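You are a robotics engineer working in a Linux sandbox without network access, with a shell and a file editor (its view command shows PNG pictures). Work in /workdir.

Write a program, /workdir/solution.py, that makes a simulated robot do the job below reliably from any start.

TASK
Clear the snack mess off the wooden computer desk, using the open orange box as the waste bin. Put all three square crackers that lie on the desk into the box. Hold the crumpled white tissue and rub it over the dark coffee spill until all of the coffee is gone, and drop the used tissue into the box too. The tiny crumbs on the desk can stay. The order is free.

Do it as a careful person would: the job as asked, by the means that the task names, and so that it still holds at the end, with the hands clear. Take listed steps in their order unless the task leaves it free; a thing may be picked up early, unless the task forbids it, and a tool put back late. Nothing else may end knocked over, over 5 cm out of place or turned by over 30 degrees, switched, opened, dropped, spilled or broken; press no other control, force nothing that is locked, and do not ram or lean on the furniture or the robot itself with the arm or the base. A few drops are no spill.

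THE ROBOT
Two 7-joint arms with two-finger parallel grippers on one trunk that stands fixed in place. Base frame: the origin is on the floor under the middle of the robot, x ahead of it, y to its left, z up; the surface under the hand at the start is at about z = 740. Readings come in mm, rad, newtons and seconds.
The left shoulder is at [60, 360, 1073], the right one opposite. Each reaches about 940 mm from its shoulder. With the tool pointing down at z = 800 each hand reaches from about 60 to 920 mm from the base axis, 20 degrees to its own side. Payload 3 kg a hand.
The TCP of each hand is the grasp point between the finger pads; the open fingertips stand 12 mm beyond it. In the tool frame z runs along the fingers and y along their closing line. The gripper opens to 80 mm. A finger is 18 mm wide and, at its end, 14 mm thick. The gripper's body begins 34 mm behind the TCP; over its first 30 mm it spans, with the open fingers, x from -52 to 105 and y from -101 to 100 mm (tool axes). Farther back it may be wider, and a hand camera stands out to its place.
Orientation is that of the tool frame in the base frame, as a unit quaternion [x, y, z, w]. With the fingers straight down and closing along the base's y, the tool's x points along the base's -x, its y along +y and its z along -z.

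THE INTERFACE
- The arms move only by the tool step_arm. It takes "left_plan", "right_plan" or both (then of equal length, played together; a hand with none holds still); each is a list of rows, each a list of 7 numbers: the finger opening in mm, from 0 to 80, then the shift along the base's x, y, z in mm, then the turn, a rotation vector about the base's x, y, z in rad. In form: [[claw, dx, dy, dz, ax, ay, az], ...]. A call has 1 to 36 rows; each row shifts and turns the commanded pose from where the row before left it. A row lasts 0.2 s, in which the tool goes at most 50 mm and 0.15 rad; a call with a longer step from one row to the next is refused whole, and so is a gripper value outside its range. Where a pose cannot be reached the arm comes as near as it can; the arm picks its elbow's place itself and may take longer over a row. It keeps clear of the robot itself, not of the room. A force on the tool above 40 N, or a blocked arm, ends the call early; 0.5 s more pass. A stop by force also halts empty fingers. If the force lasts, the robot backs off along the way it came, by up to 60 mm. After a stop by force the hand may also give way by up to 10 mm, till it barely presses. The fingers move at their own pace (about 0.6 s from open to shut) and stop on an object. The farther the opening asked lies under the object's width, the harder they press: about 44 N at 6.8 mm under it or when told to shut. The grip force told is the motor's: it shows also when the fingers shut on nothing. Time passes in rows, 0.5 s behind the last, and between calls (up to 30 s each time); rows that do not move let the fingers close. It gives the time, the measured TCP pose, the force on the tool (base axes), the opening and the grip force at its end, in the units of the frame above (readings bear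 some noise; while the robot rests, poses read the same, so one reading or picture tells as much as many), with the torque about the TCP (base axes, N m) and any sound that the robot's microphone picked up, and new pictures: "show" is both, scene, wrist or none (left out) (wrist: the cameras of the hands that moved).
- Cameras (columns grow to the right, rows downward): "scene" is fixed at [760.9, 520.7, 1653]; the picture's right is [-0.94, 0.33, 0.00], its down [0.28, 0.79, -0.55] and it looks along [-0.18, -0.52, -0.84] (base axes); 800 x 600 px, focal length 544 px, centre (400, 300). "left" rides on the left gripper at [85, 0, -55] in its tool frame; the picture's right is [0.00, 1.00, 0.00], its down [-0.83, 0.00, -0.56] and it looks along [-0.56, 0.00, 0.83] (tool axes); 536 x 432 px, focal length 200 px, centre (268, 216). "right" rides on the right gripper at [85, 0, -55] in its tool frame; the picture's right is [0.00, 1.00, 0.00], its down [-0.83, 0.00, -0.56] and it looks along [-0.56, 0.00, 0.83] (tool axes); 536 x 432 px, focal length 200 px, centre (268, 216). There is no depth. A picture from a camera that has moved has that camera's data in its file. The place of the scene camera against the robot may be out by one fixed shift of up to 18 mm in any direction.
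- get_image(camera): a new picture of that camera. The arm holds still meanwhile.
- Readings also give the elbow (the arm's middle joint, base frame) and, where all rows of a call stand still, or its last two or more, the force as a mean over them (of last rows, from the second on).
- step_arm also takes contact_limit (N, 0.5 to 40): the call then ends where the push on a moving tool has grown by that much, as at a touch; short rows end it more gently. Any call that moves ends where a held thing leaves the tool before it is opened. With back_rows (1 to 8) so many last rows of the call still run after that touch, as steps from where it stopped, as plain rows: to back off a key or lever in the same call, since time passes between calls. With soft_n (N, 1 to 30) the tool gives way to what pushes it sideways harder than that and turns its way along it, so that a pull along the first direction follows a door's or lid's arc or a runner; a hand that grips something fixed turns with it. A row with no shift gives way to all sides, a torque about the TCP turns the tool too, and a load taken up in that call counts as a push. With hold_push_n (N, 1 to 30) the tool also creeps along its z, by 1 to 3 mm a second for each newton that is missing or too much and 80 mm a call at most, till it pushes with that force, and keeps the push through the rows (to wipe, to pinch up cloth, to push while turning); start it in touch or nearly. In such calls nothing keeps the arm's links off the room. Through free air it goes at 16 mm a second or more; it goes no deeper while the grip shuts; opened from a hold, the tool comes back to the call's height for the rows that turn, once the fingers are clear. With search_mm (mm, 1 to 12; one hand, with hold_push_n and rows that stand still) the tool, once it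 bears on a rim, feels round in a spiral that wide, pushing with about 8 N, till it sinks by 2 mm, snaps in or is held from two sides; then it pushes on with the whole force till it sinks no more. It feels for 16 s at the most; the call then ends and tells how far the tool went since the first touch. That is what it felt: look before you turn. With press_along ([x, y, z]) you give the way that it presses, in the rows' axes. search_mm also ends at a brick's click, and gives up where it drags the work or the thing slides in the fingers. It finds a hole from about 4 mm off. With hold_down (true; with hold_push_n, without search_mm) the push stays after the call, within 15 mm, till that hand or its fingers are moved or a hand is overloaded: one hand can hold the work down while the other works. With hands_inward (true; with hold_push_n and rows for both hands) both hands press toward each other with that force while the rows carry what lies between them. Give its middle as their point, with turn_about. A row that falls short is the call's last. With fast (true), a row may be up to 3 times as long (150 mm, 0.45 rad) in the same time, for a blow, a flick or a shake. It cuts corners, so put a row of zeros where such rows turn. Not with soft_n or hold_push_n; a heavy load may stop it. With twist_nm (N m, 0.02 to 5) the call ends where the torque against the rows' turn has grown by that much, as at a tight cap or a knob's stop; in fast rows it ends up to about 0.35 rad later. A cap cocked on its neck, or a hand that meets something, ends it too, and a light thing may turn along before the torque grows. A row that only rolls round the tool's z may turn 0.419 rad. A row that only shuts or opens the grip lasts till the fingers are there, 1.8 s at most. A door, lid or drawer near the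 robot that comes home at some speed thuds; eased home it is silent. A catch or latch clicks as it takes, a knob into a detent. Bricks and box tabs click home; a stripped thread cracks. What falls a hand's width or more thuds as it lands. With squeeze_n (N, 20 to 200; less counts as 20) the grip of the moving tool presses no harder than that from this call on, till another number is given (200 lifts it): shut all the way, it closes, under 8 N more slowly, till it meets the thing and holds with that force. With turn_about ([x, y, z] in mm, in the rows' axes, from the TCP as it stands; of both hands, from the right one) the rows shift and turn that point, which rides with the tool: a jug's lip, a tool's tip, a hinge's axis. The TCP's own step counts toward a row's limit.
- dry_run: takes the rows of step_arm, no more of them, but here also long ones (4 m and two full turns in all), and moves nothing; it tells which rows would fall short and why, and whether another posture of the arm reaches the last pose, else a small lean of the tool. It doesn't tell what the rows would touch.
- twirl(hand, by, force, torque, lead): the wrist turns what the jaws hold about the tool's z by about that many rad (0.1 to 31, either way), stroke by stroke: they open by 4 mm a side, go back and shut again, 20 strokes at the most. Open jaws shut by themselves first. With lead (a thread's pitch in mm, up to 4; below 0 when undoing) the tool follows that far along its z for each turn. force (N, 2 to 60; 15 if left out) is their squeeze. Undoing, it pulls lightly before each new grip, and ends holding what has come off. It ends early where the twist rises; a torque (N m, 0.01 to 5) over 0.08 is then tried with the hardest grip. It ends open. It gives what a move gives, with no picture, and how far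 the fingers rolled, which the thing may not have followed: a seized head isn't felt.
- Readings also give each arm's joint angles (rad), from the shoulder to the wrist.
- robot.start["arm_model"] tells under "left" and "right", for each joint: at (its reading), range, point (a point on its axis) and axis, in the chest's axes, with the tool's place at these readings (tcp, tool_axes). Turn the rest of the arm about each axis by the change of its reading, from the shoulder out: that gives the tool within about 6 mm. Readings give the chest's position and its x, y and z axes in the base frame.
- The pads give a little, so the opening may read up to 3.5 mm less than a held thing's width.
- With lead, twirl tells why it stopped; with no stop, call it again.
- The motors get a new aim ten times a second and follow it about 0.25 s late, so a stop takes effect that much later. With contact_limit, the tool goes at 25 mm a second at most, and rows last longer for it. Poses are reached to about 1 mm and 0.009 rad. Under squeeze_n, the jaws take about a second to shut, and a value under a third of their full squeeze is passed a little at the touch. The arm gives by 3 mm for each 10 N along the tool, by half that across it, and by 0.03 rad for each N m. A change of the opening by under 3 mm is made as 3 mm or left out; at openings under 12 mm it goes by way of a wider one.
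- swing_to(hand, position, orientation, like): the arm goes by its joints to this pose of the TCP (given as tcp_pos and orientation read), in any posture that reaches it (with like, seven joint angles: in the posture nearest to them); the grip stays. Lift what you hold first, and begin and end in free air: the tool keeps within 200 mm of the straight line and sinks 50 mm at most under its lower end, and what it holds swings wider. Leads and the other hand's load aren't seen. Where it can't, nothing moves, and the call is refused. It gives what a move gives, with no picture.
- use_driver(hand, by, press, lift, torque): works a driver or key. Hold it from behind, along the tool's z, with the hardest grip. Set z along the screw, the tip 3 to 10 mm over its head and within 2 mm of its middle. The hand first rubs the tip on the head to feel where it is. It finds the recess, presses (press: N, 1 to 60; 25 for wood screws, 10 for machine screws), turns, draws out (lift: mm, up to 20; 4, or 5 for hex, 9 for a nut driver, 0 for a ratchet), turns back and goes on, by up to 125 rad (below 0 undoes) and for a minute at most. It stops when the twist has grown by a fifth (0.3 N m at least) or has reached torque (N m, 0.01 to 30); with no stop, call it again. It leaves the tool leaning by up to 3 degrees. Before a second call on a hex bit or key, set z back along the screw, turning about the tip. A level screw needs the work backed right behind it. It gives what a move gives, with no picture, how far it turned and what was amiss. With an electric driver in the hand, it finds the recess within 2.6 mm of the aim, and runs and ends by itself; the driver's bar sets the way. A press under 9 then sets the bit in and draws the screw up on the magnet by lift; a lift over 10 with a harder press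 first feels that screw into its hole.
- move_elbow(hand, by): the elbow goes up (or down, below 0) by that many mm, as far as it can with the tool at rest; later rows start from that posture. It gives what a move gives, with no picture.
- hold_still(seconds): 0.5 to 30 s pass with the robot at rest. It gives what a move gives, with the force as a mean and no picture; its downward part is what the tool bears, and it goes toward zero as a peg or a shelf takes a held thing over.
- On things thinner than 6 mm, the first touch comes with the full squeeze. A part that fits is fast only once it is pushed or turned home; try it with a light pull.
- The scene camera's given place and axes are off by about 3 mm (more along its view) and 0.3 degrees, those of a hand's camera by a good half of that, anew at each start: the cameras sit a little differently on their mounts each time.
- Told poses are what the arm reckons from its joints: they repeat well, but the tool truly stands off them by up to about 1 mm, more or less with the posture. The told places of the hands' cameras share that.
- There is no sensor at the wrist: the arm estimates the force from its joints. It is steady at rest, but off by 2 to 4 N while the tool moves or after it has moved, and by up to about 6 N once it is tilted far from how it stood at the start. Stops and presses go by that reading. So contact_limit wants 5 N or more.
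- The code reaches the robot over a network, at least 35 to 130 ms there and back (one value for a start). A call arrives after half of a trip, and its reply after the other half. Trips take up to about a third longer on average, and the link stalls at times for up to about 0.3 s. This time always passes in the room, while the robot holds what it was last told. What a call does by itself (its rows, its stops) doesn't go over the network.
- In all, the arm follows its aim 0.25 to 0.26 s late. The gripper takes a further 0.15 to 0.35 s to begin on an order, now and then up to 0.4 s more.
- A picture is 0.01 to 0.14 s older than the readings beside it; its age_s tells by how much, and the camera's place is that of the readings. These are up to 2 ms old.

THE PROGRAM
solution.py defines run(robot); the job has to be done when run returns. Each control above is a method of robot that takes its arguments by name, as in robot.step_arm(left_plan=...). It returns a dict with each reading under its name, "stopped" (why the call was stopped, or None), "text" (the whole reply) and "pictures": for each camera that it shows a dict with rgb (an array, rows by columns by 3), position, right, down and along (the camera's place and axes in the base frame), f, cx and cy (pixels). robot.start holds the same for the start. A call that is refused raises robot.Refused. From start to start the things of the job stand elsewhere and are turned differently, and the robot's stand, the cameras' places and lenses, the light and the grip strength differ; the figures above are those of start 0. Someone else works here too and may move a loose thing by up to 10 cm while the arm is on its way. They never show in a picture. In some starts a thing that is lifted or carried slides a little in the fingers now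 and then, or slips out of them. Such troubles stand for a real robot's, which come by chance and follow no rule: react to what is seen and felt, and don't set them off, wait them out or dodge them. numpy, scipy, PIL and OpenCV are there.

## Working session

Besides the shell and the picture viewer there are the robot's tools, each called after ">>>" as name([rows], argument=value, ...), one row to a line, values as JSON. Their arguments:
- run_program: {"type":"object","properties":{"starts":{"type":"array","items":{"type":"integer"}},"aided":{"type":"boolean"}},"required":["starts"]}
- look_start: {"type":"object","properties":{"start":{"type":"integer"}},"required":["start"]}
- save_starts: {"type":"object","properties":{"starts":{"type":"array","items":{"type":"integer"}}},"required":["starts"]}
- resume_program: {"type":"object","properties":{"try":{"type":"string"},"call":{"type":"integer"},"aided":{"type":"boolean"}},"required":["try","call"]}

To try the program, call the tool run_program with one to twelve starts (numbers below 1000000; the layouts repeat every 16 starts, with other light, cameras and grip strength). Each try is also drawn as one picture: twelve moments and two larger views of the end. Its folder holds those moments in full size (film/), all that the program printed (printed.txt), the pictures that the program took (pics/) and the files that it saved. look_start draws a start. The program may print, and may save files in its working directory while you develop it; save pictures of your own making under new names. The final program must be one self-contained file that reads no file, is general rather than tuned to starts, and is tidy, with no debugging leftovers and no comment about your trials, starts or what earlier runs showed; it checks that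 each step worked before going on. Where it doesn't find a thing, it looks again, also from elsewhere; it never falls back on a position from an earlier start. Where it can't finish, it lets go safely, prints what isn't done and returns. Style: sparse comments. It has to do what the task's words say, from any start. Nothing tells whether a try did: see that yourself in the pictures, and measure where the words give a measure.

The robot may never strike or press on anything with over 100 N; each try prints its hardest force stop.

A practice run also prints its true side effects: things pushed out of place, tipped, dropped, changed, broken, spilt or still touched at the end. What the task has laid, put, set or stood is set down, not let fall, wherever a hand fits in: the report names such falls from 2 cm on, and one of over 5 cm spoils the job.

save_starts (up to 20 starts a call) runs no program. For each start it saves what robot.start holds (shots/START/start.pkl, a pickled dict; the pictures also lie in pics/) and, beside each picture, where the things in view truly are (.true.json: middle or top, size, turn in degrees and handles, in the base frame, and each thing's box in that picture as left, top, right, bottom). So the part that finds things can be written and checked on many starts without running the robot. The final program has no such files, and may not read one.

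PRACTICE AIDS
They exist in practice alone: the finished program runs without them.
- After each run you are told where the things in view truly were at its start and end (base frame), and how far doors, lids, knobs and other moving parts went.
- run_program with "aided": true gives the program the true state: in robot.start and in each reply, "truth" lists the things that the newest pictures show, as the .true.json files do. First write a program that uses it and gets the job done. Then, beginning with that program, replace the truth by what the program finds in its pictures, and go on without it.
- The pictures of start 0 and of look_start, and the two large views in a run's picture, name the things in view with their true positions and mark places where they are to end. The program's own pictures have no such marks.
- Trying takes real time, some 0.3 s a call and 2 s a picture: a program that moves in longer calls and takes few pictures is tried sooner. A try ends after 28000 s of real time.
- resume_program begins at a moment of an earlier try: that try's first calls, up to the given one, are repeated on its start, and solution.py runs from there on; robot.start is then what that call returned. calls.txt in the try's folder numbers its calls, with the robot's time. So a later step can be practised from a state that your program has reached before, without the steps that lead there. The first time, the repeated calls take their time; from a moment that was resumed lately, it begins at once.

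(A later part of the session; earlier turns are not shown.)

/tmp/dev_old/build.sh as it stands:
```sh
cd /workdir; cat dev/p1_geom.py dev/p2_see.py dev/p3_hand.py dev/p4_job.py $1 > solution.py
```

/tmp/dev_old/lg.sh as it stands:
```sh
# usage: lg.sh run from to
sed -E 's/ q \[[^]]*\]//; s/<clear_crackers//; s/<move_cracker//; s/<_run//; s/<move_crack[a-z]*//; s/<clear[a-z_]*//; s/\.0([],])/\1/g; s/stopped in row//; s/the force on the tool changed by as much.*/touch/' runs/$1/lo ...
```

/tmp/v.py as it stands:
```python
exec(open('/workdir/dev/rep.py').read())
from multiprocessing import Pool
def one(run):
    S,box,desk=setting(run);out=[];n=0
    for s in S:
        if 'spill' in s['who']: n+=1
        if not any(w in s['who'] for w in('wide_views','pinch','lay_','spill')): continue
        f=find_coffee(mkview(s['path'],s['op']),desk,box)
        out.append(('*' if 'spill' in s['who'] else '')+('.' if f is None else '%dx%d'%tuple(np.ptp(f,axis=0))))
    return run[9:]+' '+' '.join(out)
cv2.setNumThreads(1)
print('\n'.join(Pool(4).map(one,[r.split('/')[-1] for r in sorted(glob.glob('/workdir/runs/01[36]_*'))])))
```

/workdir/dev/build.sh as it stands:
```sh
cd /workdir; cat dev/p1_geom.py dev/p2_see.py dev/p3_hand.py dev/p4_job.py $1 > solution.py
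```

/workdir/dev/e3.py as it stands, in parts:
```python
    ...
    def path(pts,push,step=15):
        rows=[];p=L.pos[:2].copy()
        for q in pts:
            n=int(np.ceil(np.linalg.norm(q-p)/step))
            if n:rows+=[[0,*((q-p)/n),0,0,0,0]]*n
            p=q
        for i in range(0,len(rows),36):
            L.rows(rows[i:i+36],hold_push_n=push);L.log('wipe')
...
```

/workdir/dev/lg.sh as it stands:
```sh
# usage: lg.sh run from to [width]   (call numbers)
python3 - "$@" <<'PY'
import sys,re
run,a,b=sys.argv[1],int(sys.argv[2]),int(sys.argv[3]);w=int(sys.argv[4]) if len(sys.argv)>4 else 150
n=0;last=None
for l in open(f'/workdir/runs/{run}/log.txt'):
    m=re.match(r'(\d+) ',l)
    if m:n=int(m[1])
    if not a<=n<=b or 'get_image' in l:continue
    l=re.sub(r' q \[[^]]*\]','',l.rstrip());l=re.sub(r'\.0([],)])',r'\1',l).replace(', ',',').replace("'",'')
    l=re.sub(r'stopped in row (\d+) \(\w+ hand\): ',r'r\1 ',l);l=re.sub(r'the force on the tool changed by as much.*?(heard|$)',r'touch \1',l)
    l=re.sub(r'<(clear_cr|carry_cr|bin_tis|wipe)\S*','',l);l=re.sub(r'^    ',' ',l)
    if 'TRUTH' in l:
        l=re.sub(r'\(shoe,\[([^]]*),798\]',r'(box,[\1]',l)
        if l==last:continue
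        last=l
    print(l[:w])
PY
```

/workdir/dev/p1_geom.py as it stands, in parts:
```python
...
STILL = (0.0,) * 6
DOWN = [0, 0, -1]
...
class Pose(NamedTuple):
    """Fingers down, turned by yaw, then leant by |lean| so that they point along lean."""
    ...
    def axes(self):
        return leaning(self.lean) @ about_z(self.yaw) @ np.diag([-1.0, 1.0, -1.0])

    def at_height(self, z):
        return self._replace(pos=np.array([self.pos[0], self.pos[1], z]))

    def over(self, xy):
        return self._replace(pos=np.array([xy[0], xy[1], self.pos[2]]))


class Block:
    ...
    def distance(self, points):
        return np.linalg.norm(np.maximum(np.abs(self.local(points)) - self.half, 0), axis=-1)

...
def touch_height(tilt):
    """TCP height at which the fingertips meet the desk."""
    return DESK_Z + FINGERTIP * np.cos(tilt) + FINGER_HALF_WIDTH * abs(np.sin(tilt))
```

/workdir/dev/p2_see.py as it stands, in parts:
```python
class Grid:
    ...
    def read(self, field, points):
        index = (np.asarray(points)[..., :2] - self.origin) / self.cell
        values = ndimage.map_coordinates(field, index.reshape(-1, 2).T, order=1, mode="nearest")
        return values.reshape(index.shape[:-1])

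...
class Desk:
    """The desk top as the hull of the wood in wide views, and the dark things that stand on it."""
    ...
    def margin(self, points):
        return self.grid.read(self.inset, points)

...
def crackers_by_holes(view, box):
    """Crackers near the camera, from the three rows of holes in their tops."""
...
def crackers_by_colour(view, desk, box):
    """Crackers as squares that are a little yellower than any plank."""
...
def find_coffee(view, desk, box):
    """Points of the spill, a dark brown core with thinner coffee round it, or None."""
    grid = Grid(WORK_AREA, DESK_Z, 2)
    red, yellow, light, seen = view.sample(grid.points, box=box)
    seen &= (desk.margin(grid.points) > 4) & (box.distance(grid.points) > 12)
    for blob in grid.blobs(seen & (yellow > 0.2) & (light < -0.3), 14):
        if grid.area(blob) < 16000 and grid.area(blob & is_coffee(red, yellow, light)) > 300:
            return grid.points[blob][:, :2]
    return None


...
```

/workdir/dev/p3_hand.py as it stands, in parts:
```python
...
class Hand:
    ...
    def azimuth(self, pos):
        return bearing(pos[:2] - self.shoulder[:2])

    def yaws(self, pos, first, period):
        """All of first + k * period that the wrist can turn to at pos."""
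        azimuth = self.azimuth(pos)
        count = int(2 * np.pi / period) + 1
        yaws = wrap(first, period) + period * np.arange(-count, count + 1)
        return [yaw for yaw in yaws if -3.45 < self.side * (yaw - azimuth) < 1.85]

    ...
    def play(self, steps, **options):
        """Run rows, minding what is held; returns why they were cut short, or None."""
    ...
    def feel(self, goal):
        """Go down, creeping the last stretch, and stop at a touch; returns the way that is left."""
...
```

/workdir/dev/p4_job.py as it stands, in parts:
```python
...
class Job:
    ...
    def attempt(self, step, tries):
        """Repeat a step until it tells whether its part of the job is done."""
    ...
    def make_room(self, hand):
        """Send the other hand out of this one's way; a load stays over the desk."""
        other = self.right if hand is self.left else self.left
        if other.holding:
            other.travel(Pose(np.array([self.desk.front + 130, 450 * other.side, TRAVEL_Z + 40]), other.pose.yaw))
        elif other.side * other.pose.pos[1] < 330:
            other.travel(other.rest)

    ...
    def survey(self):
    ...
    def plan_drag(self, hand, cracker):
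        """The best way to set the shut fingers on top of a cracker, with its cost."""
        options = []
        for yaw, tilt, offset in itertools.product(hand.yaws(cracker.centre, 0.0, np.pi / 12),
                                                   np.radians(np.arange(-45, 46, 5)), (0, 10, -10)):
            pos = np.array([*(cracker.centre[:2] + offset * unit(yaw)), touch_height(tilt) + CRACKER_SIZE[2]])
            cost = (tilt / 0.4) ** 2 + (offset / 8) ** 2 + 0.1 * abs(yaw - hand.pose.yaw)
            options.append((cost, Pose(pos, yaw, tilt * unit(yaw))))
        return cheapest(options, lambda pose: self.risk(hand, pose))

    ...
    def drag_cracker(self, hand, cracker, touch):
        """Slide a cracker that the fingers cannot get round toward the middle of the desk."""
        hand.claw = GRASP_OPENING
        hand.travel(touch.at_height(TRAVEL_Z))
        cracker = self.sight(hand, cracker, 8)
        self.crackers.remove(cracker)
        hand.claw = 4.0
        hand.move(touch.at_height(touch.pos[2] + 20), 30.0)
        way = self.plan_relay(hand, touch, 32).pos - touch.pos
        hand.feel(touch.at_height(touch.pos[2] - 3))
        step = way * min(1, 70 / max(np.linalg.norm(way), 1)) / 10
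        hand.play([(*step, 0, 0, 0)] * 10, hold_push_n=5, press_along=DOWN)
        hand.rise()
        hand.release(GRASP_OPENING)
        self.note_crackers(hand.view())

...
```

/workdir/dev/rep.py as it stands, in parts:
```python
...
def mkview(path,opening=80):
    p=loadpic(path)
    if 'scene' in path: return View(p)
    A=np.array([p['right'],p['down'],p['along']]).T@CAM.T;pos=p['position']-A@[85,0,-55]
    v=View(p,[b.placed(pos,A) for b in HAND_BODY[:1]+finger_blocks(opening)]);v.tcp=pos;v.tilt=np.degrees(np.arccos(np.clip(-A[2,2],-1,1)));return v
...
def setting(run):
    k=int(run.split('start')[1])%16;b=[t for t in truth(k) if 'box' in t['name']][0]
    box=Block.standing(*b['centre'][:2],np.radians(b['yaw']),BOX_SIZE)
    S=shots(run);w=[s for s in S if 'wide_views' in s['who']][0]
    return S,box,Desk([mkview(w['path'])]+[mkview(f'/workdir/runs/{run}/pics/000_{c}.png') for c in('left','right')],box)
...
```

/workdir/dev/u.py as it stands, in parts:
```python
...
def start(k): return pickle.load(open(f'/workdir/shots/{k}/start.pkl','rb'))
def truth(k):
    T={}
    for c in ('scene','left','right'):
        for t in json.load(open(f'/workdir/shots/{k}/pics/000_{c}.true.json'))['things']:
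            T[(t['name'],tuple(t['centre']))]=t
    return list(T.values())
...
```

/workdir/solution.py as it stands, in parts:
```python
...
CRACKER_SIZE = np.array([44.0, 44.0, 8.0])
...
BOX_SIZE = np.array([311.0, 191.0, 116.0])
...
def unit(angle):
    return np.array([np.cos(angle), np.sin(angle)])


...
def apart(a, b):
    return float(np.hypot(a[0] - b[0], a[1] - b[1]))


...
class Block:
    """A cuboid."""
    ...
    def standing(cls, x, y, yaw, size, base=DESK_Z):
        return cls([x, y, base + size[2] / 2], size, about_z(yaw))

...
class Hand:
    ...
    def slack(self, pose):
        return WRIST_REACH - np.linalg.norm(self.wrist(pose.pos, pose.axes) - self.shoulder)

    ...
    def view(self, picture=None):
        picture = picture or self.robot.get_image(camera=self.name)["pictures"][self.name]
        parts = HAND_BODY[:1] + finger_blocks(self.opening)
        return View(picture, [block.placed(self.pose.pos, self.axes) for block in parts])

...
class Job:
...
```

```bash
cd /workdir; sed -i 's/seen & (yellow > 0.2) & (light < -0.3), 14/seen \& (yellow > 0.16) \& (light < -0.3), 14/' dev/p2_see.py; python3 /tmp/v.py | cut -c1-110 | grep "^10\|^15\|^45"; sh dev/lg.sh 016_start100 38 62 150 | grep -v "make_room\|move<rise\|lower_into"; sh dev/build.sh; cat > dev/t_reach.py <<'E'
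import sys,time,types;sys.path.insert(0,'dev')
from u import *
exec(open('solution.py').read())
np.set_printoptions(precision=0,suppress=True,linewidth=200)
k=15
s=start(k);T=truth(k);J=Job(types.SimpleNamespace(start=s))
b=[t for t in T if 'box' in t['name']][0];J.box=Block.standing(*b['centre'][:2],np.radians(b['yaw']),BOX_SIZE)
V=[h.view(s['pictures'][h.name]) for h in(J.left,J.right)];J.desk=Desk(V,J.box);J.coffee=find_coffee(V[0],J.desk,J.box)
print('front',J.desk.front)
h=J.left
for d in range(870,945,8):
    o=f'{d} '
    for yaw in (0,25,69):
        c=Block.standing(*(h.shoulder[:2]+d*unit(np.radians(-17))),np.radians(yaw),CRACKER_SIZE);J.crackers=[c]
        for f in (J.plan_grasp,J.plan_drag):
            cost,g=f(h,c)
            o+='| -- ' if g is None else f"| c{cost:.0f} t{np.degrees(g.lean@unit(g.yaw)):.0f} y{np.degrees(g.yaw):.0f} o{apart(g.pos,c.centre):.0f} sl{h.slack(g):.0f} "
        o+='|'
    print(o)
E
python3 dev/t_reach.py
```

```text
10 60x54 56x48 . *54x46 *54x50 *. *. *. . . . . . .
15 60x50 60x52 54x46 52x46 52x46 54x48 52x46 54x48 52x44 56x48 54x48 . *54x48 *54x48 *. *. *. . . . . . . . . 
45 58x50 52x44 . *54x48 *54x48 *. *. *. . . . . . . . . . . . . . . . .
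100 60x52 58x50 . *60x50 *60x52 *. *. *. *. . . .
101 58x50 54x48 . *52x48 *52x48 *. *. *. . . . . .
102 60x52 54x48 . *54x48 *54x48 *. *. *. . . .
103 60x52 56x48 . *54x48 *52x48 *. *. *. . . .
104 60x52 . . *86x66 *86x66 *. *. *. . . .
105 62x54 54x48 . *54x48 *52x48 *. *. *. . . .
107 60x52 54x48 . *52x46 *52x46 *. *. *. . . .
108 58x50 52x46 . *54x48 *54x48 *. *. *. . . .
109 58x52 52x46 . *54x48 *54x48 *. *. *. . . . .
40 t72.4 R [718.2,-277.2,762.7] o 55.4 0.1 f [1.1,1.3,0.9] release
42 t79.1 R [738.4,-57.8,895.9] o 65.7 0.0 f [1.5,-0.4,0.7] move<travel<pick_cracker
 find_crackers [(734.1,-58.2,69)]
44 t81.2 R [736.1,-52.1,805.7] o 65.7 0.1 f [0.7,0.8,0.5] move<pick_cracker
 find_crackers [(729.2,-69.5,69)]
46 t83.0 R [733.7,-59,769.8] o 65.7 0.1 f [1.2,1.2,0.5] move<pick_cracker
 find_crackers [(733.4,-58.4,69)]
   PRINT Trying again: the cracker is not where it was.
49 t86.2 R [734.5,-53.4,895.5] o 65.7 0.1 f [0.6,0.5,-0.3] move<travel<pick_cracker
 find_crackers [(734.5,-58.4,69)]
51 t88.3 R [736.6,-52,805.2] o 65.7 0.0 f [0.6,1.2,1.5] move<pick_cracker
 find_crackers [(734,-58.3,69)]
53 t90.2 R [736.7,-52.4,769.6] o 65.7 0.2 f [-0.5,0.3,-0.1] move<pick_cracker
 find_crackers [(734.1,-57.6,70)]
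55 t94.1 R [736.5,-53.1,754] o 65.7 0.0 f [0.2,0.1,1.4] feel<pick_cracker STOP r12 touch 
56 t94.9 R [736.5,-53.1,755] o 65.7 0.0 f [0.1,0.6,0.6] move<lift_off<pick_cracker
57 t96.5 R [735.8,-52.7,755.1] o 43.6 11.5 f [0.3,0.2,0.9] take<pick_cracker
 find_box (756.5,-247.9,0)
 find_binned [[719,-269],[721,-221]]
front 576.0
870 | c4 t-40 y-180 o6 sl19 | c4 t-40 y-195 o0 sl18 || c8 t-40 y-161 o6 sl7 | c4 t-40 y-195 o0 sl18 || c4 t-35 y-201 o6 sl17 | c4 t-40 y-195 o0 sl18 |
878 | c6 t-40 y-180 o6 sl11 | c5 t-35 y-195 o10 sl15 || c11 t-40 y-167 o11 sl7 | c5 t-35 y-195 o10 sl15 || c5 t-40 y-201 o6 sl14 | c5 t-35 y-195 o10 sl15 |
886 | c8 t-40 y-180 o11 sl8 | c7 t-40 y-195 o10 sl12 || -- | c7 t-40 y-195 o10 sl12 || c7 t-40 y-201 o11 sl11 | c7 t-40 y-195 o10 sl12 |
894 | -- | c9 t-45 y-195 o10 sl7 || -- | c9 t-45 y-195 o10 sl7 || -- | c9 t-45 y-195 o10 sl7 |
902 | -- | -- || -- | -- || -- | -- |
910 | -- | -- || -- | -- || -- | -- |
918 | -- | -- || -- | -- || -- | -- |
926 | -- | -- || -- | -- || -- | -- |
934 | -- | -- || -- | -- || -- | -- |
942 | -- | -- || -- | -- || -- | -- |
```

```bash
cd /workdir; python3 - <<'E'
def sub(path,a,b):
    s=open(path).read();assert s.count(a)==1,(path,a,s.count(a));open(path,'w').write(s.replace(a,b))
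P4='dev/p4_job.py'
sub(P4,'''        for yaw, tilt, offset in itertools.product(hand.yaws(cracker.centre, 0.0, np.pi / 12),
                                                   np.radians(np.arange(-45, 46, 5)), (0, 10, -10)):
            pos = np.array([*(cracker.centre[:2] + offset * unit(yaw)), touch_height(tilt) + CRACKER_SIZE[2]])
            cost = (tilt / 0.4) ** 2 + (offset / 8) ** 2 + 0.1 * abs(yaw - hand.pose.yaw)
            options.append((cost, Pose(pos, yaw, tilt * unit(yaw))))
''','''        for yaw, tilt, a, b in itertools.product(hand.yaws(cracker.centre, 0.0, np.pi / 12),
                                                 np.radians(np.arange(-50, 51, 10)), (0, 15, -15), (0, 15, -15)):
            pose = Pose(cracker.centre + cracker.axes @ [a, b, 0], yaw, tilt * unit(yaw))
            cost = (tilt / 0.4) ** 2 + (np.hypot(a, b) / 12) ** 2 + 0.1 * abs(yaw - hand.pose.yaw)
            options.append((cost, pose.at_height(touch_height(tilt) + CRACKER_SIZE[2])))
''')
E
sh dev/build.sh; cat >> dev/t_reach.py <<'E'
for k in (15,4,7):
    s=start(k);T=truth(k);J=Job(types.SimpleNamespace(start=s))
    b=[t for t in T if 'box' in t['name']][0];J.box=B=Block.standing(*b['centre'][:2],np.radians(b['yaw']),BOX_SIZE)
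    V=[h.view(s['pictures'][h.name]) for h in(J.left,J.right)];J.desk=Desk(V,J.box);J.coffee=find_coffee(V[0],J.desk,J.box)
    for loc,n in (((1,0),(1,0)),((-1,0),(-1,0)),((0,1),(0,1)),((.7,1),(0,1)),((-.7,1),(0,1)),((0,-1),(0,-1))):
        o=''
        for gap,turn in ((1,0),(10,0),(1,45)):
            p=B.centre+B.axes@np.array([*(np.array(loc)*B.half[:2]+np.array(n)*(gap+(31 if turn else 22))),0])
            if J.desk.margin(p)<15 or p[1]<B.centre[1]-60 or p[0]>960: continue
            c=Block.standing(*p[:2],B.yaw+np.radians(turn),CRACKER_SIZE);J.crackers=[c];t0=time.time()
            o+=f' {p[:2]} '+' '.join('%.0f'%f(h,c)[0] for f in (J.plan_grasp,J.plan_drag) for h in (J.right,J.left))+' (%.1fs) |'%(time.time()-t0)
        if o:print(k,o)
E
python3 dev/t_reach.py
```

```text
front 576.0
870 | c4 t-40 y-180 o6 sl19 | c3 t30 y-15 o15 sl21 || c8 t-40 y-161 o6 sl7 | c4 t30 y-15 o15 sl18 || c4 t-35 y-201 o6 sl17 | c3 t30 y-15 o15 sl21 |
878 | c6 t-40 y-180 o6 sl11 | c5 t30 y-15 o15 sl13 || c11 t-40 y-167 o11 sl7 | c5 t-40 y-195 o15 sl21 || c5 t-40 y-201 o6 sl14 | c5 t30 y-15 o15 sl14 |
886 | c8 t-40 y-180 o11 sl8 | c6 t-40 y-195 o15 sl16 || -- | c6 t-40 y-195 o15 sl13 || c7 t-40 y-201 o11 sl11 | c6 t-40 y-195 o15 sl17 |
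894 | -- | c8 t-40 y-195 o15 sl9 || -- | c7 t-40 y-195 o21 sl15 || -- | c7 t-40 y-195 o15 sl9 |
902 | -- | c10 t-40 y-195 o21 sl5 || -- | c10 t-40 y-195 o21 sl8 || -- | c13 t-50 y-210 o21 sl5 |
910 | -- | -- || -- | -- || -- | -- |
918 | -- | -- || -- | -- || -- | -- |
926 | -- | -- || -- | -- || -- | -- |
934 | -- | -- || -- | -- || -- | -- |
942 | -- | -- || -- | -- || -- | -- |
15  [795. -45.] inf 11 inf 6 (0.5s) | [794. -36.] inf 7 inf 3 (0.4s) | [794. -36.] inf inf inf 4 (0.5s) |
15  [ 683. -227.] 7 11 5 6 (0.5s) | [ 674. -227.] 4 6 3 4 (0.4s) | [ 674. -227.] inf inf 4 4 (0.5s) |
15  [ 679. -118.] 7 7 5 5 (0.6s) | [ 670. -119.] 4 4 3 3 (0.4s) | [ 670. -119.] 14 14 4 4 (0.6s) |
4  [ 755. -132.] inf 14 7 8 (0.6s) | [ 755. -122.] inf 8 4 4 (0.4s) | [ 755. -122.] inf inf 5 5 (0.5s) |
4  [ 864. -132.] inf inf inf inf (0.4s) | [ 864. -122.] inf inf inf inf (0.4s) | [ 864. -122.] inf inf inf inf (0.4s) |
4  [ 646. -132.] inf 7 6 5 (0.7s) | [ 646. -122.] inf 4 4 3 (0.5s) | [ 646. -122.] 14 14 4 4 (0.7s) |
7  [744. -78.] inf 7 11 5 (0.6s) | [745. -69.] inf 4 6 3 (0.5s) | [745. -69.] inf inf 6 4 (0.6s) |
7  [853. -85.] inf inf inf inf (0.4s) | [853. -76.] inf inf inf inf (0.4s) | [853. -76.] inf inf inf inf (0.3s) |
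7  [636. -70.] inf 7 6 5 (0.7s) | [636. -61.] inf 4 4 3 (0.5s) | [636. -61.] 14 14 5 4 (0.7s) |
```

```bash
cd /workdir; cat > dev/e6.py <<'E'


def run(robot):
    job = Job(robot)
    job.survey()
    far = max(job.crackers, key=lambda c: apart(c.centre, job.left.shoulder))
    if apart(far.centre, job.left.shoulder) > 865:
        c, hand = far, job.left
        target = hand.shoulder[:2] + 899 * unit(hand.azimuth(c.centre))
        c2 = Block.standing(*target, c.yaw, CRACKER_SIZE)
        touch = job.plan_drag(hand, c2)[1]
        shift = target - c.centre[:2]
    else:
        c, hand = min(job.crackers, key=lambda c: job.box.distance(c.centre)), job.left
        shift = np.array([0, -(job.box.distance(c.centre) - 32)])
        touch = job.plan_drag(hand, Block.standing(*(c.centre[:2] + shift), c.yaw, CRACKER_SIZE))[1]
    goal = touch
    touch = touch.over(touch.pos[:2] - shift)
    print("setup", c.centre, shift, touch)
    job.plan_relay = lambda *a: goal
    job.make_room(hand)
    job.drag_cracker(hand, c, touch)
    del job.plan_relay
    near = c.centre[:2] + shift
    job.crackers = [min(job.crackers, key=lambda k: apart(k.centre, near))]
    note = job.note_crackers
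    keep = job.crackers[0]
    others = [t["centre"] for t in robot.start["truth"] if t["name"] == "cracker" and apart(t["centre"], c.centre) > 20]

    def only(view):
        note(view)
        job.crackers = [k for k in job.crackers if all(apart(k.centre, o) > 25 for o in others)]
    job.note_crackers = only
    for i in range(6):
        job.attempt(job.clear_crackers, 1)
        print("step", i, [k.centre.round() for k in job.crackers], job.delivered)
        if job.delivered:
            break
E
cat dev/p1_geom.py dev/p2_see.py dev/p3_hand.py dev/p4_job.py dev/e6.py dev/p9_log.py > solution.py
```

```text
(no output)
```

>>> run_program(starts=[15,4,7,9], aided=true)

```text
start 15: the program crashed; ended at 10 s after 6 calls; force stops 0; side effects: none; picture: runs/017_start15/film.png
truly, at the start (base frame, mm): cracker middle [865.0, 20.0, 744.0], turned 41.0 degrees; shoe box middle [801.0, -223.0, 798.0], turned 92.0 degrees; cracker middle [778.0, -21.0, 744.0], turned 179.0 degrees; cracker middle [880.0, 134.0, 744.0], turned 63.0 degrees; crumpled tissue middle [716.0, 282.0, 745.0], its own corners [[599.0, 251.0, 742.0], [775.0, 178.0, 741.0], [835.0, 314.0, 740.0], [656.0, 386.0, 747.0]], 98% lying open
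truly, at the end (base frame, mm): cracker middle [865.0, 20.0, 744.0], turned 41.0 degrees; shoe box middle [801.0, -223.0, 798.0], turned 92.0 degrees; cracker middle [778.0, -21.0, 744.0], turned 179.0 degrees; cracker middle [880.0, 134.0, 744.0], turned 63.0 degrees; crumpled tissue middle [716.0, 282.0, 745.0], its own corners [[599.0, 251.0, 742.0], [775.0, 178.0, 741.0], [835.0, 314.0, 740.0], [656.0, 386.0, 747.0]], 98% lying open; black vape middle [934.0, 322.0, 784.0], turned -10.0 degrees; white laptop lid middle [745.0, -540.0, 754.0], turned to -0.0 degrees (shut 0.0, open 110.0); white laptop middle [750.0, -540.0, 745.0], turned 180.0 degrees; monitor middle [1059.0, 138.0, 943.0], turned -88.0 degrees
truly, parts that move: white laptop lid turns from 0 (shut) to 110 (open) degrees: -0 at the start, -0 to -0 on the way, -0 at the end; monitor power key slides from 0 (shut) to 2 (open) mm: -0 at the start, -0 to -0 on the way, -0 at the end
real 18
Traceback (most recent call last):
  File "solution.py", line 1267, in run
    _run(Proxy())
    ~~~~^^^^^^^^^
  File "solution.py", line 1186, in run
    touch = touch.over(touch.pos[:2] - shift)
            ^^^^^^^^^^
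AttributeError: 'NoneType' object has no attribute 'over'

start 4: the program ran to its end; ended at 81 s after 50 calls; force stops 0; side effects: none; picture: runs/017_start4/film.png
truly, at the start (base frame, mm): cracker middle [633.0, -83.0, 744.0], turned 119.0 degrees; shoe box middle [755.0, -250.0, 798.0], turned 0.0 degrees; cracker middle [643.0, 1.0, 744.0], turned 131.0 degrees; cracker middle [733.0, -61.0, 744.0], turned 69.0 degrees; crumpled tissue middle [716.0, 282.0, 745.0], its own corners [[599.0, 251.0, 742.0], [775.0, 178.0, 741.0], [835.0, 314.0, 740.0], [656.0, 386.0, 747.0]], 98% lying open
truly, at the end (base frame, mm): cracker middle [720.0, -264.0, 748.0], turned 90.0 degrees; shoe box middle [755.0, -250.0, 798.0], turned 0.0 degrees; cracker middle [643.0, 1.0, 744.0], turned 131.0 degrees; cracker middle [733.0, -61.0, 744.0], turned 69.0 degrees; crumpled tissue middle [716.0, 282.0, 745.0], its own corners [[599.0, 251.0, 742.0], [775.0, 178.0, 741.0], [835.0, 314.0, 740.0], [656.0, 386.0, 747.0]], 98% lying open; white laptop lid middle [745.0, -540.0, 754.0], turned to -0.0 degrees (shut 0.0, open 110.0); white laptop middle [750.0, -540.0, 745.0], turned 180.0 degrees; small grey cup middle [1095.0, -250.0, 765.0], turned 0.0 degrees; tied charging lead middle [1086.0, -100.0, 751.0], turned 86.0 degrees
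truly, parts that move: white laptop lid turns from 0 (shut) to 110 (open) degrees: -0 at the start, -0 to -0 on the way, -0 at the end; monitor power key slides from 0 (shut) to 2 (open) mm: -0 at the start, -0 to -0 on the way, -0 at the end
setup [637.  -81.8 744. ] [  0.  -36.9] Pose(pos=array([629.7, -68.8, 762.9]), yaw=np.float64(-1.5707963267948966), lean=array([ 0. , -0.5]))
step 0 [array([665., -36., 744.])] 0
step 1 [] 1
real 168

start 7: the program ran to its end; ended at 132 s after 81 calls; force stops 1, the hardest at 40 N; side effects: cracker broken; picture: runs/017_start7/film.png
truly, at the start (base frame, mm): cracker middle [660.0, 16.0, 744.0], turned 4.0 degrees; shoe box middle [736.0, -196.0, 798.0], turned -4.0 degrees; cracker middle [738.0, 18.0, 744.0], turned 64.0 degrees; cracker middle [837.0, 206.0, 744.0], turned -126.0 degrees; crumpled tissue middle [716.0, 332.0, 745.0], its own corners [[599.0, 301.0, 742.0], [775.0, 228.0, 741.0], [835.0, 364.0, 740.0], [656.0, 436.0, 747.0]], 98% lying open
truly, at the end (base frame, mm): cracker middle [7050.0, 5750.0, -59996.0], turned 4.0 degrees; shoe box middle [736.0, -196.0, 798.0], turned -4.0 degrees; cracker middle [738.0, 18.0, 744.0], turned 64.0 degrees; cracker middle [837.0, 206.0, 744.0], turned -126.0 degrees; crumpled tissue middle [716.0, 332.0, 745.0], its own corners [[599.0, 301.0, 742.0], [775.0, 228.0, 741.0], [835.0, 364.0, 740.0], [656.0, 436.0, 747.0]], 98% lying open; black vape middle [934.0, 372.0, 784.0], turned -10.0 degrees; white laptop lid middle [745.0, -490.0, 754.0], turned to -0.0 degrees (shut 0.0, open 110.0); black laptop middle [928.0, 598.0, 748.0], turned -74.0 degrees; white laptop middle [750.0, -490.0, 745.0], turned 180.0 degrees; black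 laptop lid middle [1044.0, 631.0, 869.0], turned to 94.0 degrees (shut 0.0, open 110.0); monitor middle [1059.0, 188.0, 943.0], turned -88.0 degrees
truly, parts that move: white laptop lid turns from 0 (shut) to 110 (open) degrees: -0 at the start, -0 to -0 on the way, -0 at the end; monitor power key slides from 0 (shut) to 2 (open) mm: -0 at the start, -0 to -0 on the way, -0 at the end; black laptop lid turns from 0 (shut) to 110 (open) degrees: 94 at the start, 94 to 94 on the way, 94 at the end; black laptop power key slides from 0 (shut) to 2 (open) mm: -0 at the start, -0 to -0 on the way, -0 at the end
setup [663.7  15.  744. ] [  0.  -78.1] Pose(pos=array([662.5,  30. , 762.9]), yaw=np.float64(-1.5707963267948966), lean=array([ 0. , -0.5]))
Trying again: the right hand closed on nothing.
step 0 [array([660.,   4., 744.])] 0
Trying again: the right hand closed on nothing.
step 1 [array([660.,   3., 744.])] 0
Trying again: the right hand closed on nothing.
step 2 [array([660.,   3., 744.])] 0
Trying again: the cracker is not where it was.
step 3 [] 0
step 4 [] 0
step 5 [] 0
real 243

start 9: the program ran to its end; ended at 82 s after 48 calls; force stops 0; side effects: none; picture: runs/017_start9/film.png
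truly, at the start (base frame, mm): cracker middle [648.0, 25.0, 744.0], turned 138.0 degrees; shoe box middle [755.0, -150.0, 798.0], turned 0.0 degrees; cracker middle [731.0, 19.0, 744.0], turned -175.0 degrees; cracker middle [825.0, 252.0, 744.0], turned -22.0 degrees; crumpled tissue middle [716.0, 382.0, 745.0], its own corners [[599.0, 351.0, 742.0], [775.0, 278.0, 741.0], [835.0, 414.0, 740.0], [656.0, 486.0, 747.0]], 98% lying open; white laptop lid middle [745.0, -440.0, 754.0], turned to -0.0 degrees (shut 0.0, open 110.0); white laptop middle [750.0, -440.0, 745.0], turned 180.0 degrees
truly, at the end (base frame, mm): cracker middle [644.0, 25.0, 744.0], turned 137.0 degrees; shoe box middle [755.0, -150.0, 798.0], turned 0.0 degrees; cracker middle [720.0, -130.0, 748.0], turned 180.0 degrees; cracker middle [825.0, 252.0, 744.0], turned -22.0 degrees; crumpled tissue middle [716.0, 382.0, 745.0], its own corners [[599.0, 351.0, 742.0], [775.0, 278.0, 741.0], [835.0, 414.0, 740.0], [656.0, 486.0, 747.0]], 98% lying open; monitor power key middle [1042.0, -33.0, 806.0], slid to -0.0 (shut 0.0, open 2.0); white laptop lid middle [745.0, -440.0, 754.0], turned to -0.0 degrees (shut 0.0, open 110.0); white laptop middle [750.0, -440.0, 745.0], turned 180.0 degrees; small grey cup middle [1095.0, -150.0, 765.0], turned 0.0 degrees; tied charging lead middle [1086.0, 0.0, 751.0], turned 86.0 degrees
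truly, parts that move: white laptop lid turns from 0 (shut) to 110 (open) degrees: -0 at the start, -0 to -0 on the way, -0 at the end; monitor power key slides from 0 (shut) to 2 (open) mm: -0 at the start, -0 to -0 on the way, -0 at the end
setup [732.4  20.6 744. ] [  0.  -44.6] Pose(pos=array([731.2,  35.5, 762.9]), yaw=np.float64(-1.5707963267948966), lean=array([ 0. , -0.5]))
step 0 [array([698.,  61., 744.])] 0
step 1 [] 1
real 167
```

```bash
cd /workdir; sh dev/build.sh dev/p9_log.py; for r in 7 4 9; do echo == $r; sh dev/lg.sh 017_start$r 7 20 200 | sed -e 's/,(box.*//' | cut -c1-200; done
```

```text
== 7
7 t14.6 L [662.5,29.9,895.6] o 66.0 0.0 f [-0.7,0.6,-1.3] move<travel<drag_cracker
 TRUTH [(crac,[660,16,744],4)
 find_crackers [(660.7,12.9,4),(739.1,14.9,64)]
9 t16.5 L [663,29.4,783] o 3.2 0.0 f [-2.4,-0.1,-1.3] move<drag_cracker
10 t19.7 L [662.6,29.7,763.5] o 3.2 0.0 f [-1.5,1.3,-0.4] feel<drag_cracker STOP r12 touch 
11 t21.8 L [663.6,-15.1,755.2] o 3.1 0.1 f [-1.7,-0.4,-0.7] drag_cracker STOP r9 the force on the tool passed its limit at 40 N (the readings are from after the stop); the commanded pose is now the me
12 t23.4 L [663.5,-14.7,895.1] o 3.2 0.1 f [-1.7,-0.2,-1.2] move<rise<drag_cracker
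13 t25.2 L [663.4,-14.8,896] o 66.0 0.3 f [-2.9,-0.1,0.2] release<drag_cracker
 TRUTH [(crac,[7050,5750,-59996],4)
 find_crackers [(738.8,14.7,64),(660.5,4.4,2)]
15 t29.4 L [520,400.8,1020.5] o 66.0 0.0 f [-0.3,-1.8,-1.7] move<travel<make_room
16 t33.8 R [661.1,4.4,896.6] o 66.0 0.0 f [-0.8,1.4,1.5] move<travel<pick_cracker
 find_crackers [(733.1,8.2,64),(660.2,4.6,2)]
18 t35.7 R [660.3,4.3,804.9] o 66.0 0.1 f [0.1,-0.7,3.5] move<pick_cracker
 find_crackers [(660,4.1,3)]
20 t37.4 R [659.9,3.5,769.6] o 66.0 0.0 f [-0.2,1.5,3.3] move<pick_cracker
== 4
7 t14.1 L [629.6,-68.2,896.3] o 65.9 0.1 f [-1.5,-0.2,2.8] move<travel<drag_cracker
 TRUTH [(crac,[633,-83,744],119)
 find_crackers [(733.2,-64.7,69),(643.2,-81.5,29)]
9 t16.5 L [629.6,-68.4,782.7] o 3.8 0.1 f [-1.3,-2,-1.2] move<drag_cracker
10 t19.3 L [630.2,-69.2,763.7] o 3.8 0.1 f [0.2,-0.6,2.9] feel<drag_cracker STOP r11 touch 
11 t21.9 L [629.7,-106.2,763.4] o 3.8 0.2 f [-1.2,1.9,4.8] drag_cracker
12 t23.2 L [629.1,-106.1,895.3] o 3.8 0.1 f [-0.8,0.5,-0.5] move<rise<drag_cracker
13 t24.7 L [629.1,-106.4,895.2] o 66.2 0.0 f [-1.2,0.3,-0.3] release<drag_cracker
 TRUTH [(crac,[633,-115,744],120)
 find_crackers [(643.2,-113.2,30),(733.6,-64.9,69)]
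15 t29.9 L [520.9,400.4,1019.8] o 66.2 0.0 f [-1.3,-2.1,1.2] move<travel<make_room
16 t33.0 R [638.1,-103,896.5] o 65.9 0.0 f [0.4,1.6,-0.4] move<travel<pick_cracker
 find_crackers [(732,-57.6,70),(629.9,-111.6,30)]
18 t34.9 R [624.7,-103.1,805.5] o 65.9 0.0 f [-1,1.1,0.6] move<pick_cracker
 find_crackers [(735.5,-58.4,70),(630.8,-113.5,30)]
20 t36.4 R [625.3,-103.2,770] o 65.9 0.1 f [0.4,1.1,0.1] move<pick_cracker
== 9
 TRUTH [(crac,[648,25,744],138)
 find_crackers [(648.9,24.3,47),(732.8,18,5)]
8 t15.0 L [731.3,35.1,782.4] o 4.5 0.1 f [-2.9,1,-0.5] move<drag_cracker
9 t18.0 L [732,36.2,763.7] o 4.2 0.0 f [-0.1,0,2.5] feel<drag_cracker STOP r12 touch 
10 t20.6 L [732.1,-8.3,763.5] o 4.5 0.4 f [-1.2,3.8,5.6] drag_cracker
11 t22.0 L [730.8,-9,893.7] o 4.5 0.0 f [-0.8,1.4,-0.3] move<rise<drag_cracker
12 t24.0 L [730.9,-9.1,893.7] o 66.5 0.2 f [-0.9,1.5,0.1] release<drag_cracker
 TRUTH [(crac,[648,25,744],138)
 find_crackers [(649.3,24.9,48),(734.3,-20.6,6)]
14 t25.9 L [733.7,-14.5,895.9] o 66.5 0.0 f [0.1,2.4,0.7] move<travel<pick_cracker
 find_crackers [(734.4,-20.5,5)]
16 t28.0 L [734,-14.6,805.7] o 66.5 0.2 f [-1.1,-1,1.5] move<pick_cracker
 find_crackers [(648.3,24.4,47),(734.1,-21.4,6)]
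18 t29.7 L [733.5,-15.6,768.9] o 66.5 0.1 f [-1.4,0.9,-0.3] move<pick_cracker
 find_crackers []
20 t33.5 L [734.1,-15.4,755.5] o 66.5 0.0 f [-1,0.6,2.5] feel<pick_cracker STOP r12 touch 
```

```bash
cd /workdir; python3 - <<'E'
def sub(path,a,b):
    s=open(path).read();assert s.count(a)==1,(path,a,s.count(a));open(path,'w').write(s.replace(a,b))
P4='dev/p4_job.py'
sub(P4,'''        hand.feel(touch.at_height(touch.pos[2] - 3))
        step = way * min(1, 70 / max(np.linalg.norm(way), 1)) / 10
        hand.play([(*step, 0, 0, 0)] * 10, hold_push_n=5, press_along=DOWN)
''','''        hand.feel(touch.at_height(touch.pos[2] - 5))
        step = way * min(1, 50 / max(np.linalg.norm(way), 1)) / 12
        # A fixed depth, not a held push: a fingertip that slides off the edge must not drop.
        hand.play([(0, 0, -1, 0, 0, 0)] * 3 + [STILL] * 2 + [(*step, 0, 0, 0)] * 12)
''')
sub('dev/e6.py','899','892')
E
cat > dev/t8.py <<'E'
exec(open('/workdir/dev/rep.py').read())
from multiprocessing import Pool
import pickle
def one(run):
    S,box,desk=setting(run);out=[]
    k=int(run.split('start')[1])%16;T0=[t['centre'] for t in truth(k) if t['name']=='cracker']
    for s in S:
        if 'sight' not in s['who'] and 'carry_cr' not in s['who'][:14] and 'drag' not in s['who']: continue
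        v=mkview(s['path'],s['op'])
        H=crackers_by_holes(v,box);C=crackers_by_colour(v,desk,box)
        T=[t[1] for t in s['truth'] if t[0]=='crac'] or T0
        for t in T:
            h=[b for b in H if apart(b.centre,t)<18];c=[b for b in C if apart(b.centre,t)<18]
            if (h or c) and t[2]<746: out.append((run,s['n'],int(v.eye[2]),apart(t,v.tcp),apart(h[0].centre,t) if h else -1,apart(c[0].centre,t) if c else -1,t[:2]))
    return out
cv2.setNumThreads(1)
R=sum(Pool(8).map(one,[r.split('/')[-1] for r in sorted(glob.glob('/workdir/runs/01[367]_*')) if '017_start15' not in r and '017_start7' not in r]),[])
pickle.dump(R,open('/tmp/R.pkl','wb'))
tg=[r for r in R if r[3]<30]
print(len(tg),'target sightings; holes found',sum(r[4]>=0 for r in tg),'off>7',sum(r[4]>7 for r in tg),'colour found',sum(r[5]>=0 for r in tg),'off>7',sum(r[5]>7 for r in tg))
for r in R:
    if r[4]>7 or (r[4]<0 and r[3]<30): print(r[0],r[1],r[2],'d%.0f h%.1f c%.1f'%r[3:6],r[6])
E
nproc; timeout 570 python3 dev/t8.py
```

```text
2
222 target sightings; holes found 220 off>7 9 colour found 190 off>7 8
013_start1 7 908 d141 h13.7 c3.7 [690.0, -15.0]
013_start1 9 818 d49 h9.9 c10.9 [809.0, 74.0]
013_start1 63 959 d4 h-1.0 c3.1 [701.0, 45.0]
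013_start15 10 816 d118 h7.4 c5.4 [865.0, 20.0]
013_start15 10 816 d54 h12.2 c9.9 [920.0, 105.0]
013_start15 17 782 d6 h-1.0 c6.6 [778.0, -21.0]
013_start15 47 900 d104 h10.5 c-1.0 [951.0, 82.0]
013_start15 49 808 d108 h12.4 c-1.0 [951.0, 82.0]
016_start100 9 950 d109 h9.2 c2.7 [733.0, -61.0]
016_start100 11 860 d108 h9.5 c-1.0 [733.0, -61.0]
016_start100 45 880 d9 h9.3 c3.0 [733.0, -61.0]
016_start110 13 825 d130 h11.8 c13.3 [620.0, -33.0]
016_start111 10 893 d2 h9.6 c1.5 [880.0, 134.0]
016_start111 12 859 d3 h9.8 c2.2 [880.0, 134.0]
016_start112 39 934 d13 h13.2 c14.2 [724.0, 36.0]
016_start112 42 951 d14 h12.7 c12.7 [724.0, 36.0]
016_start112 44 860 d11 h12.2 c11.8 [724.0, 36.0]
016_start112 46 825 d12 h12.2 c12.4 [724.0, 36.0]
017_start4 8 899 d15 h10.4 c4.8 [633.0, -83.0]
017_start4 14 899 d9 h10.3 c5.9 [633.0, -115.0]
```

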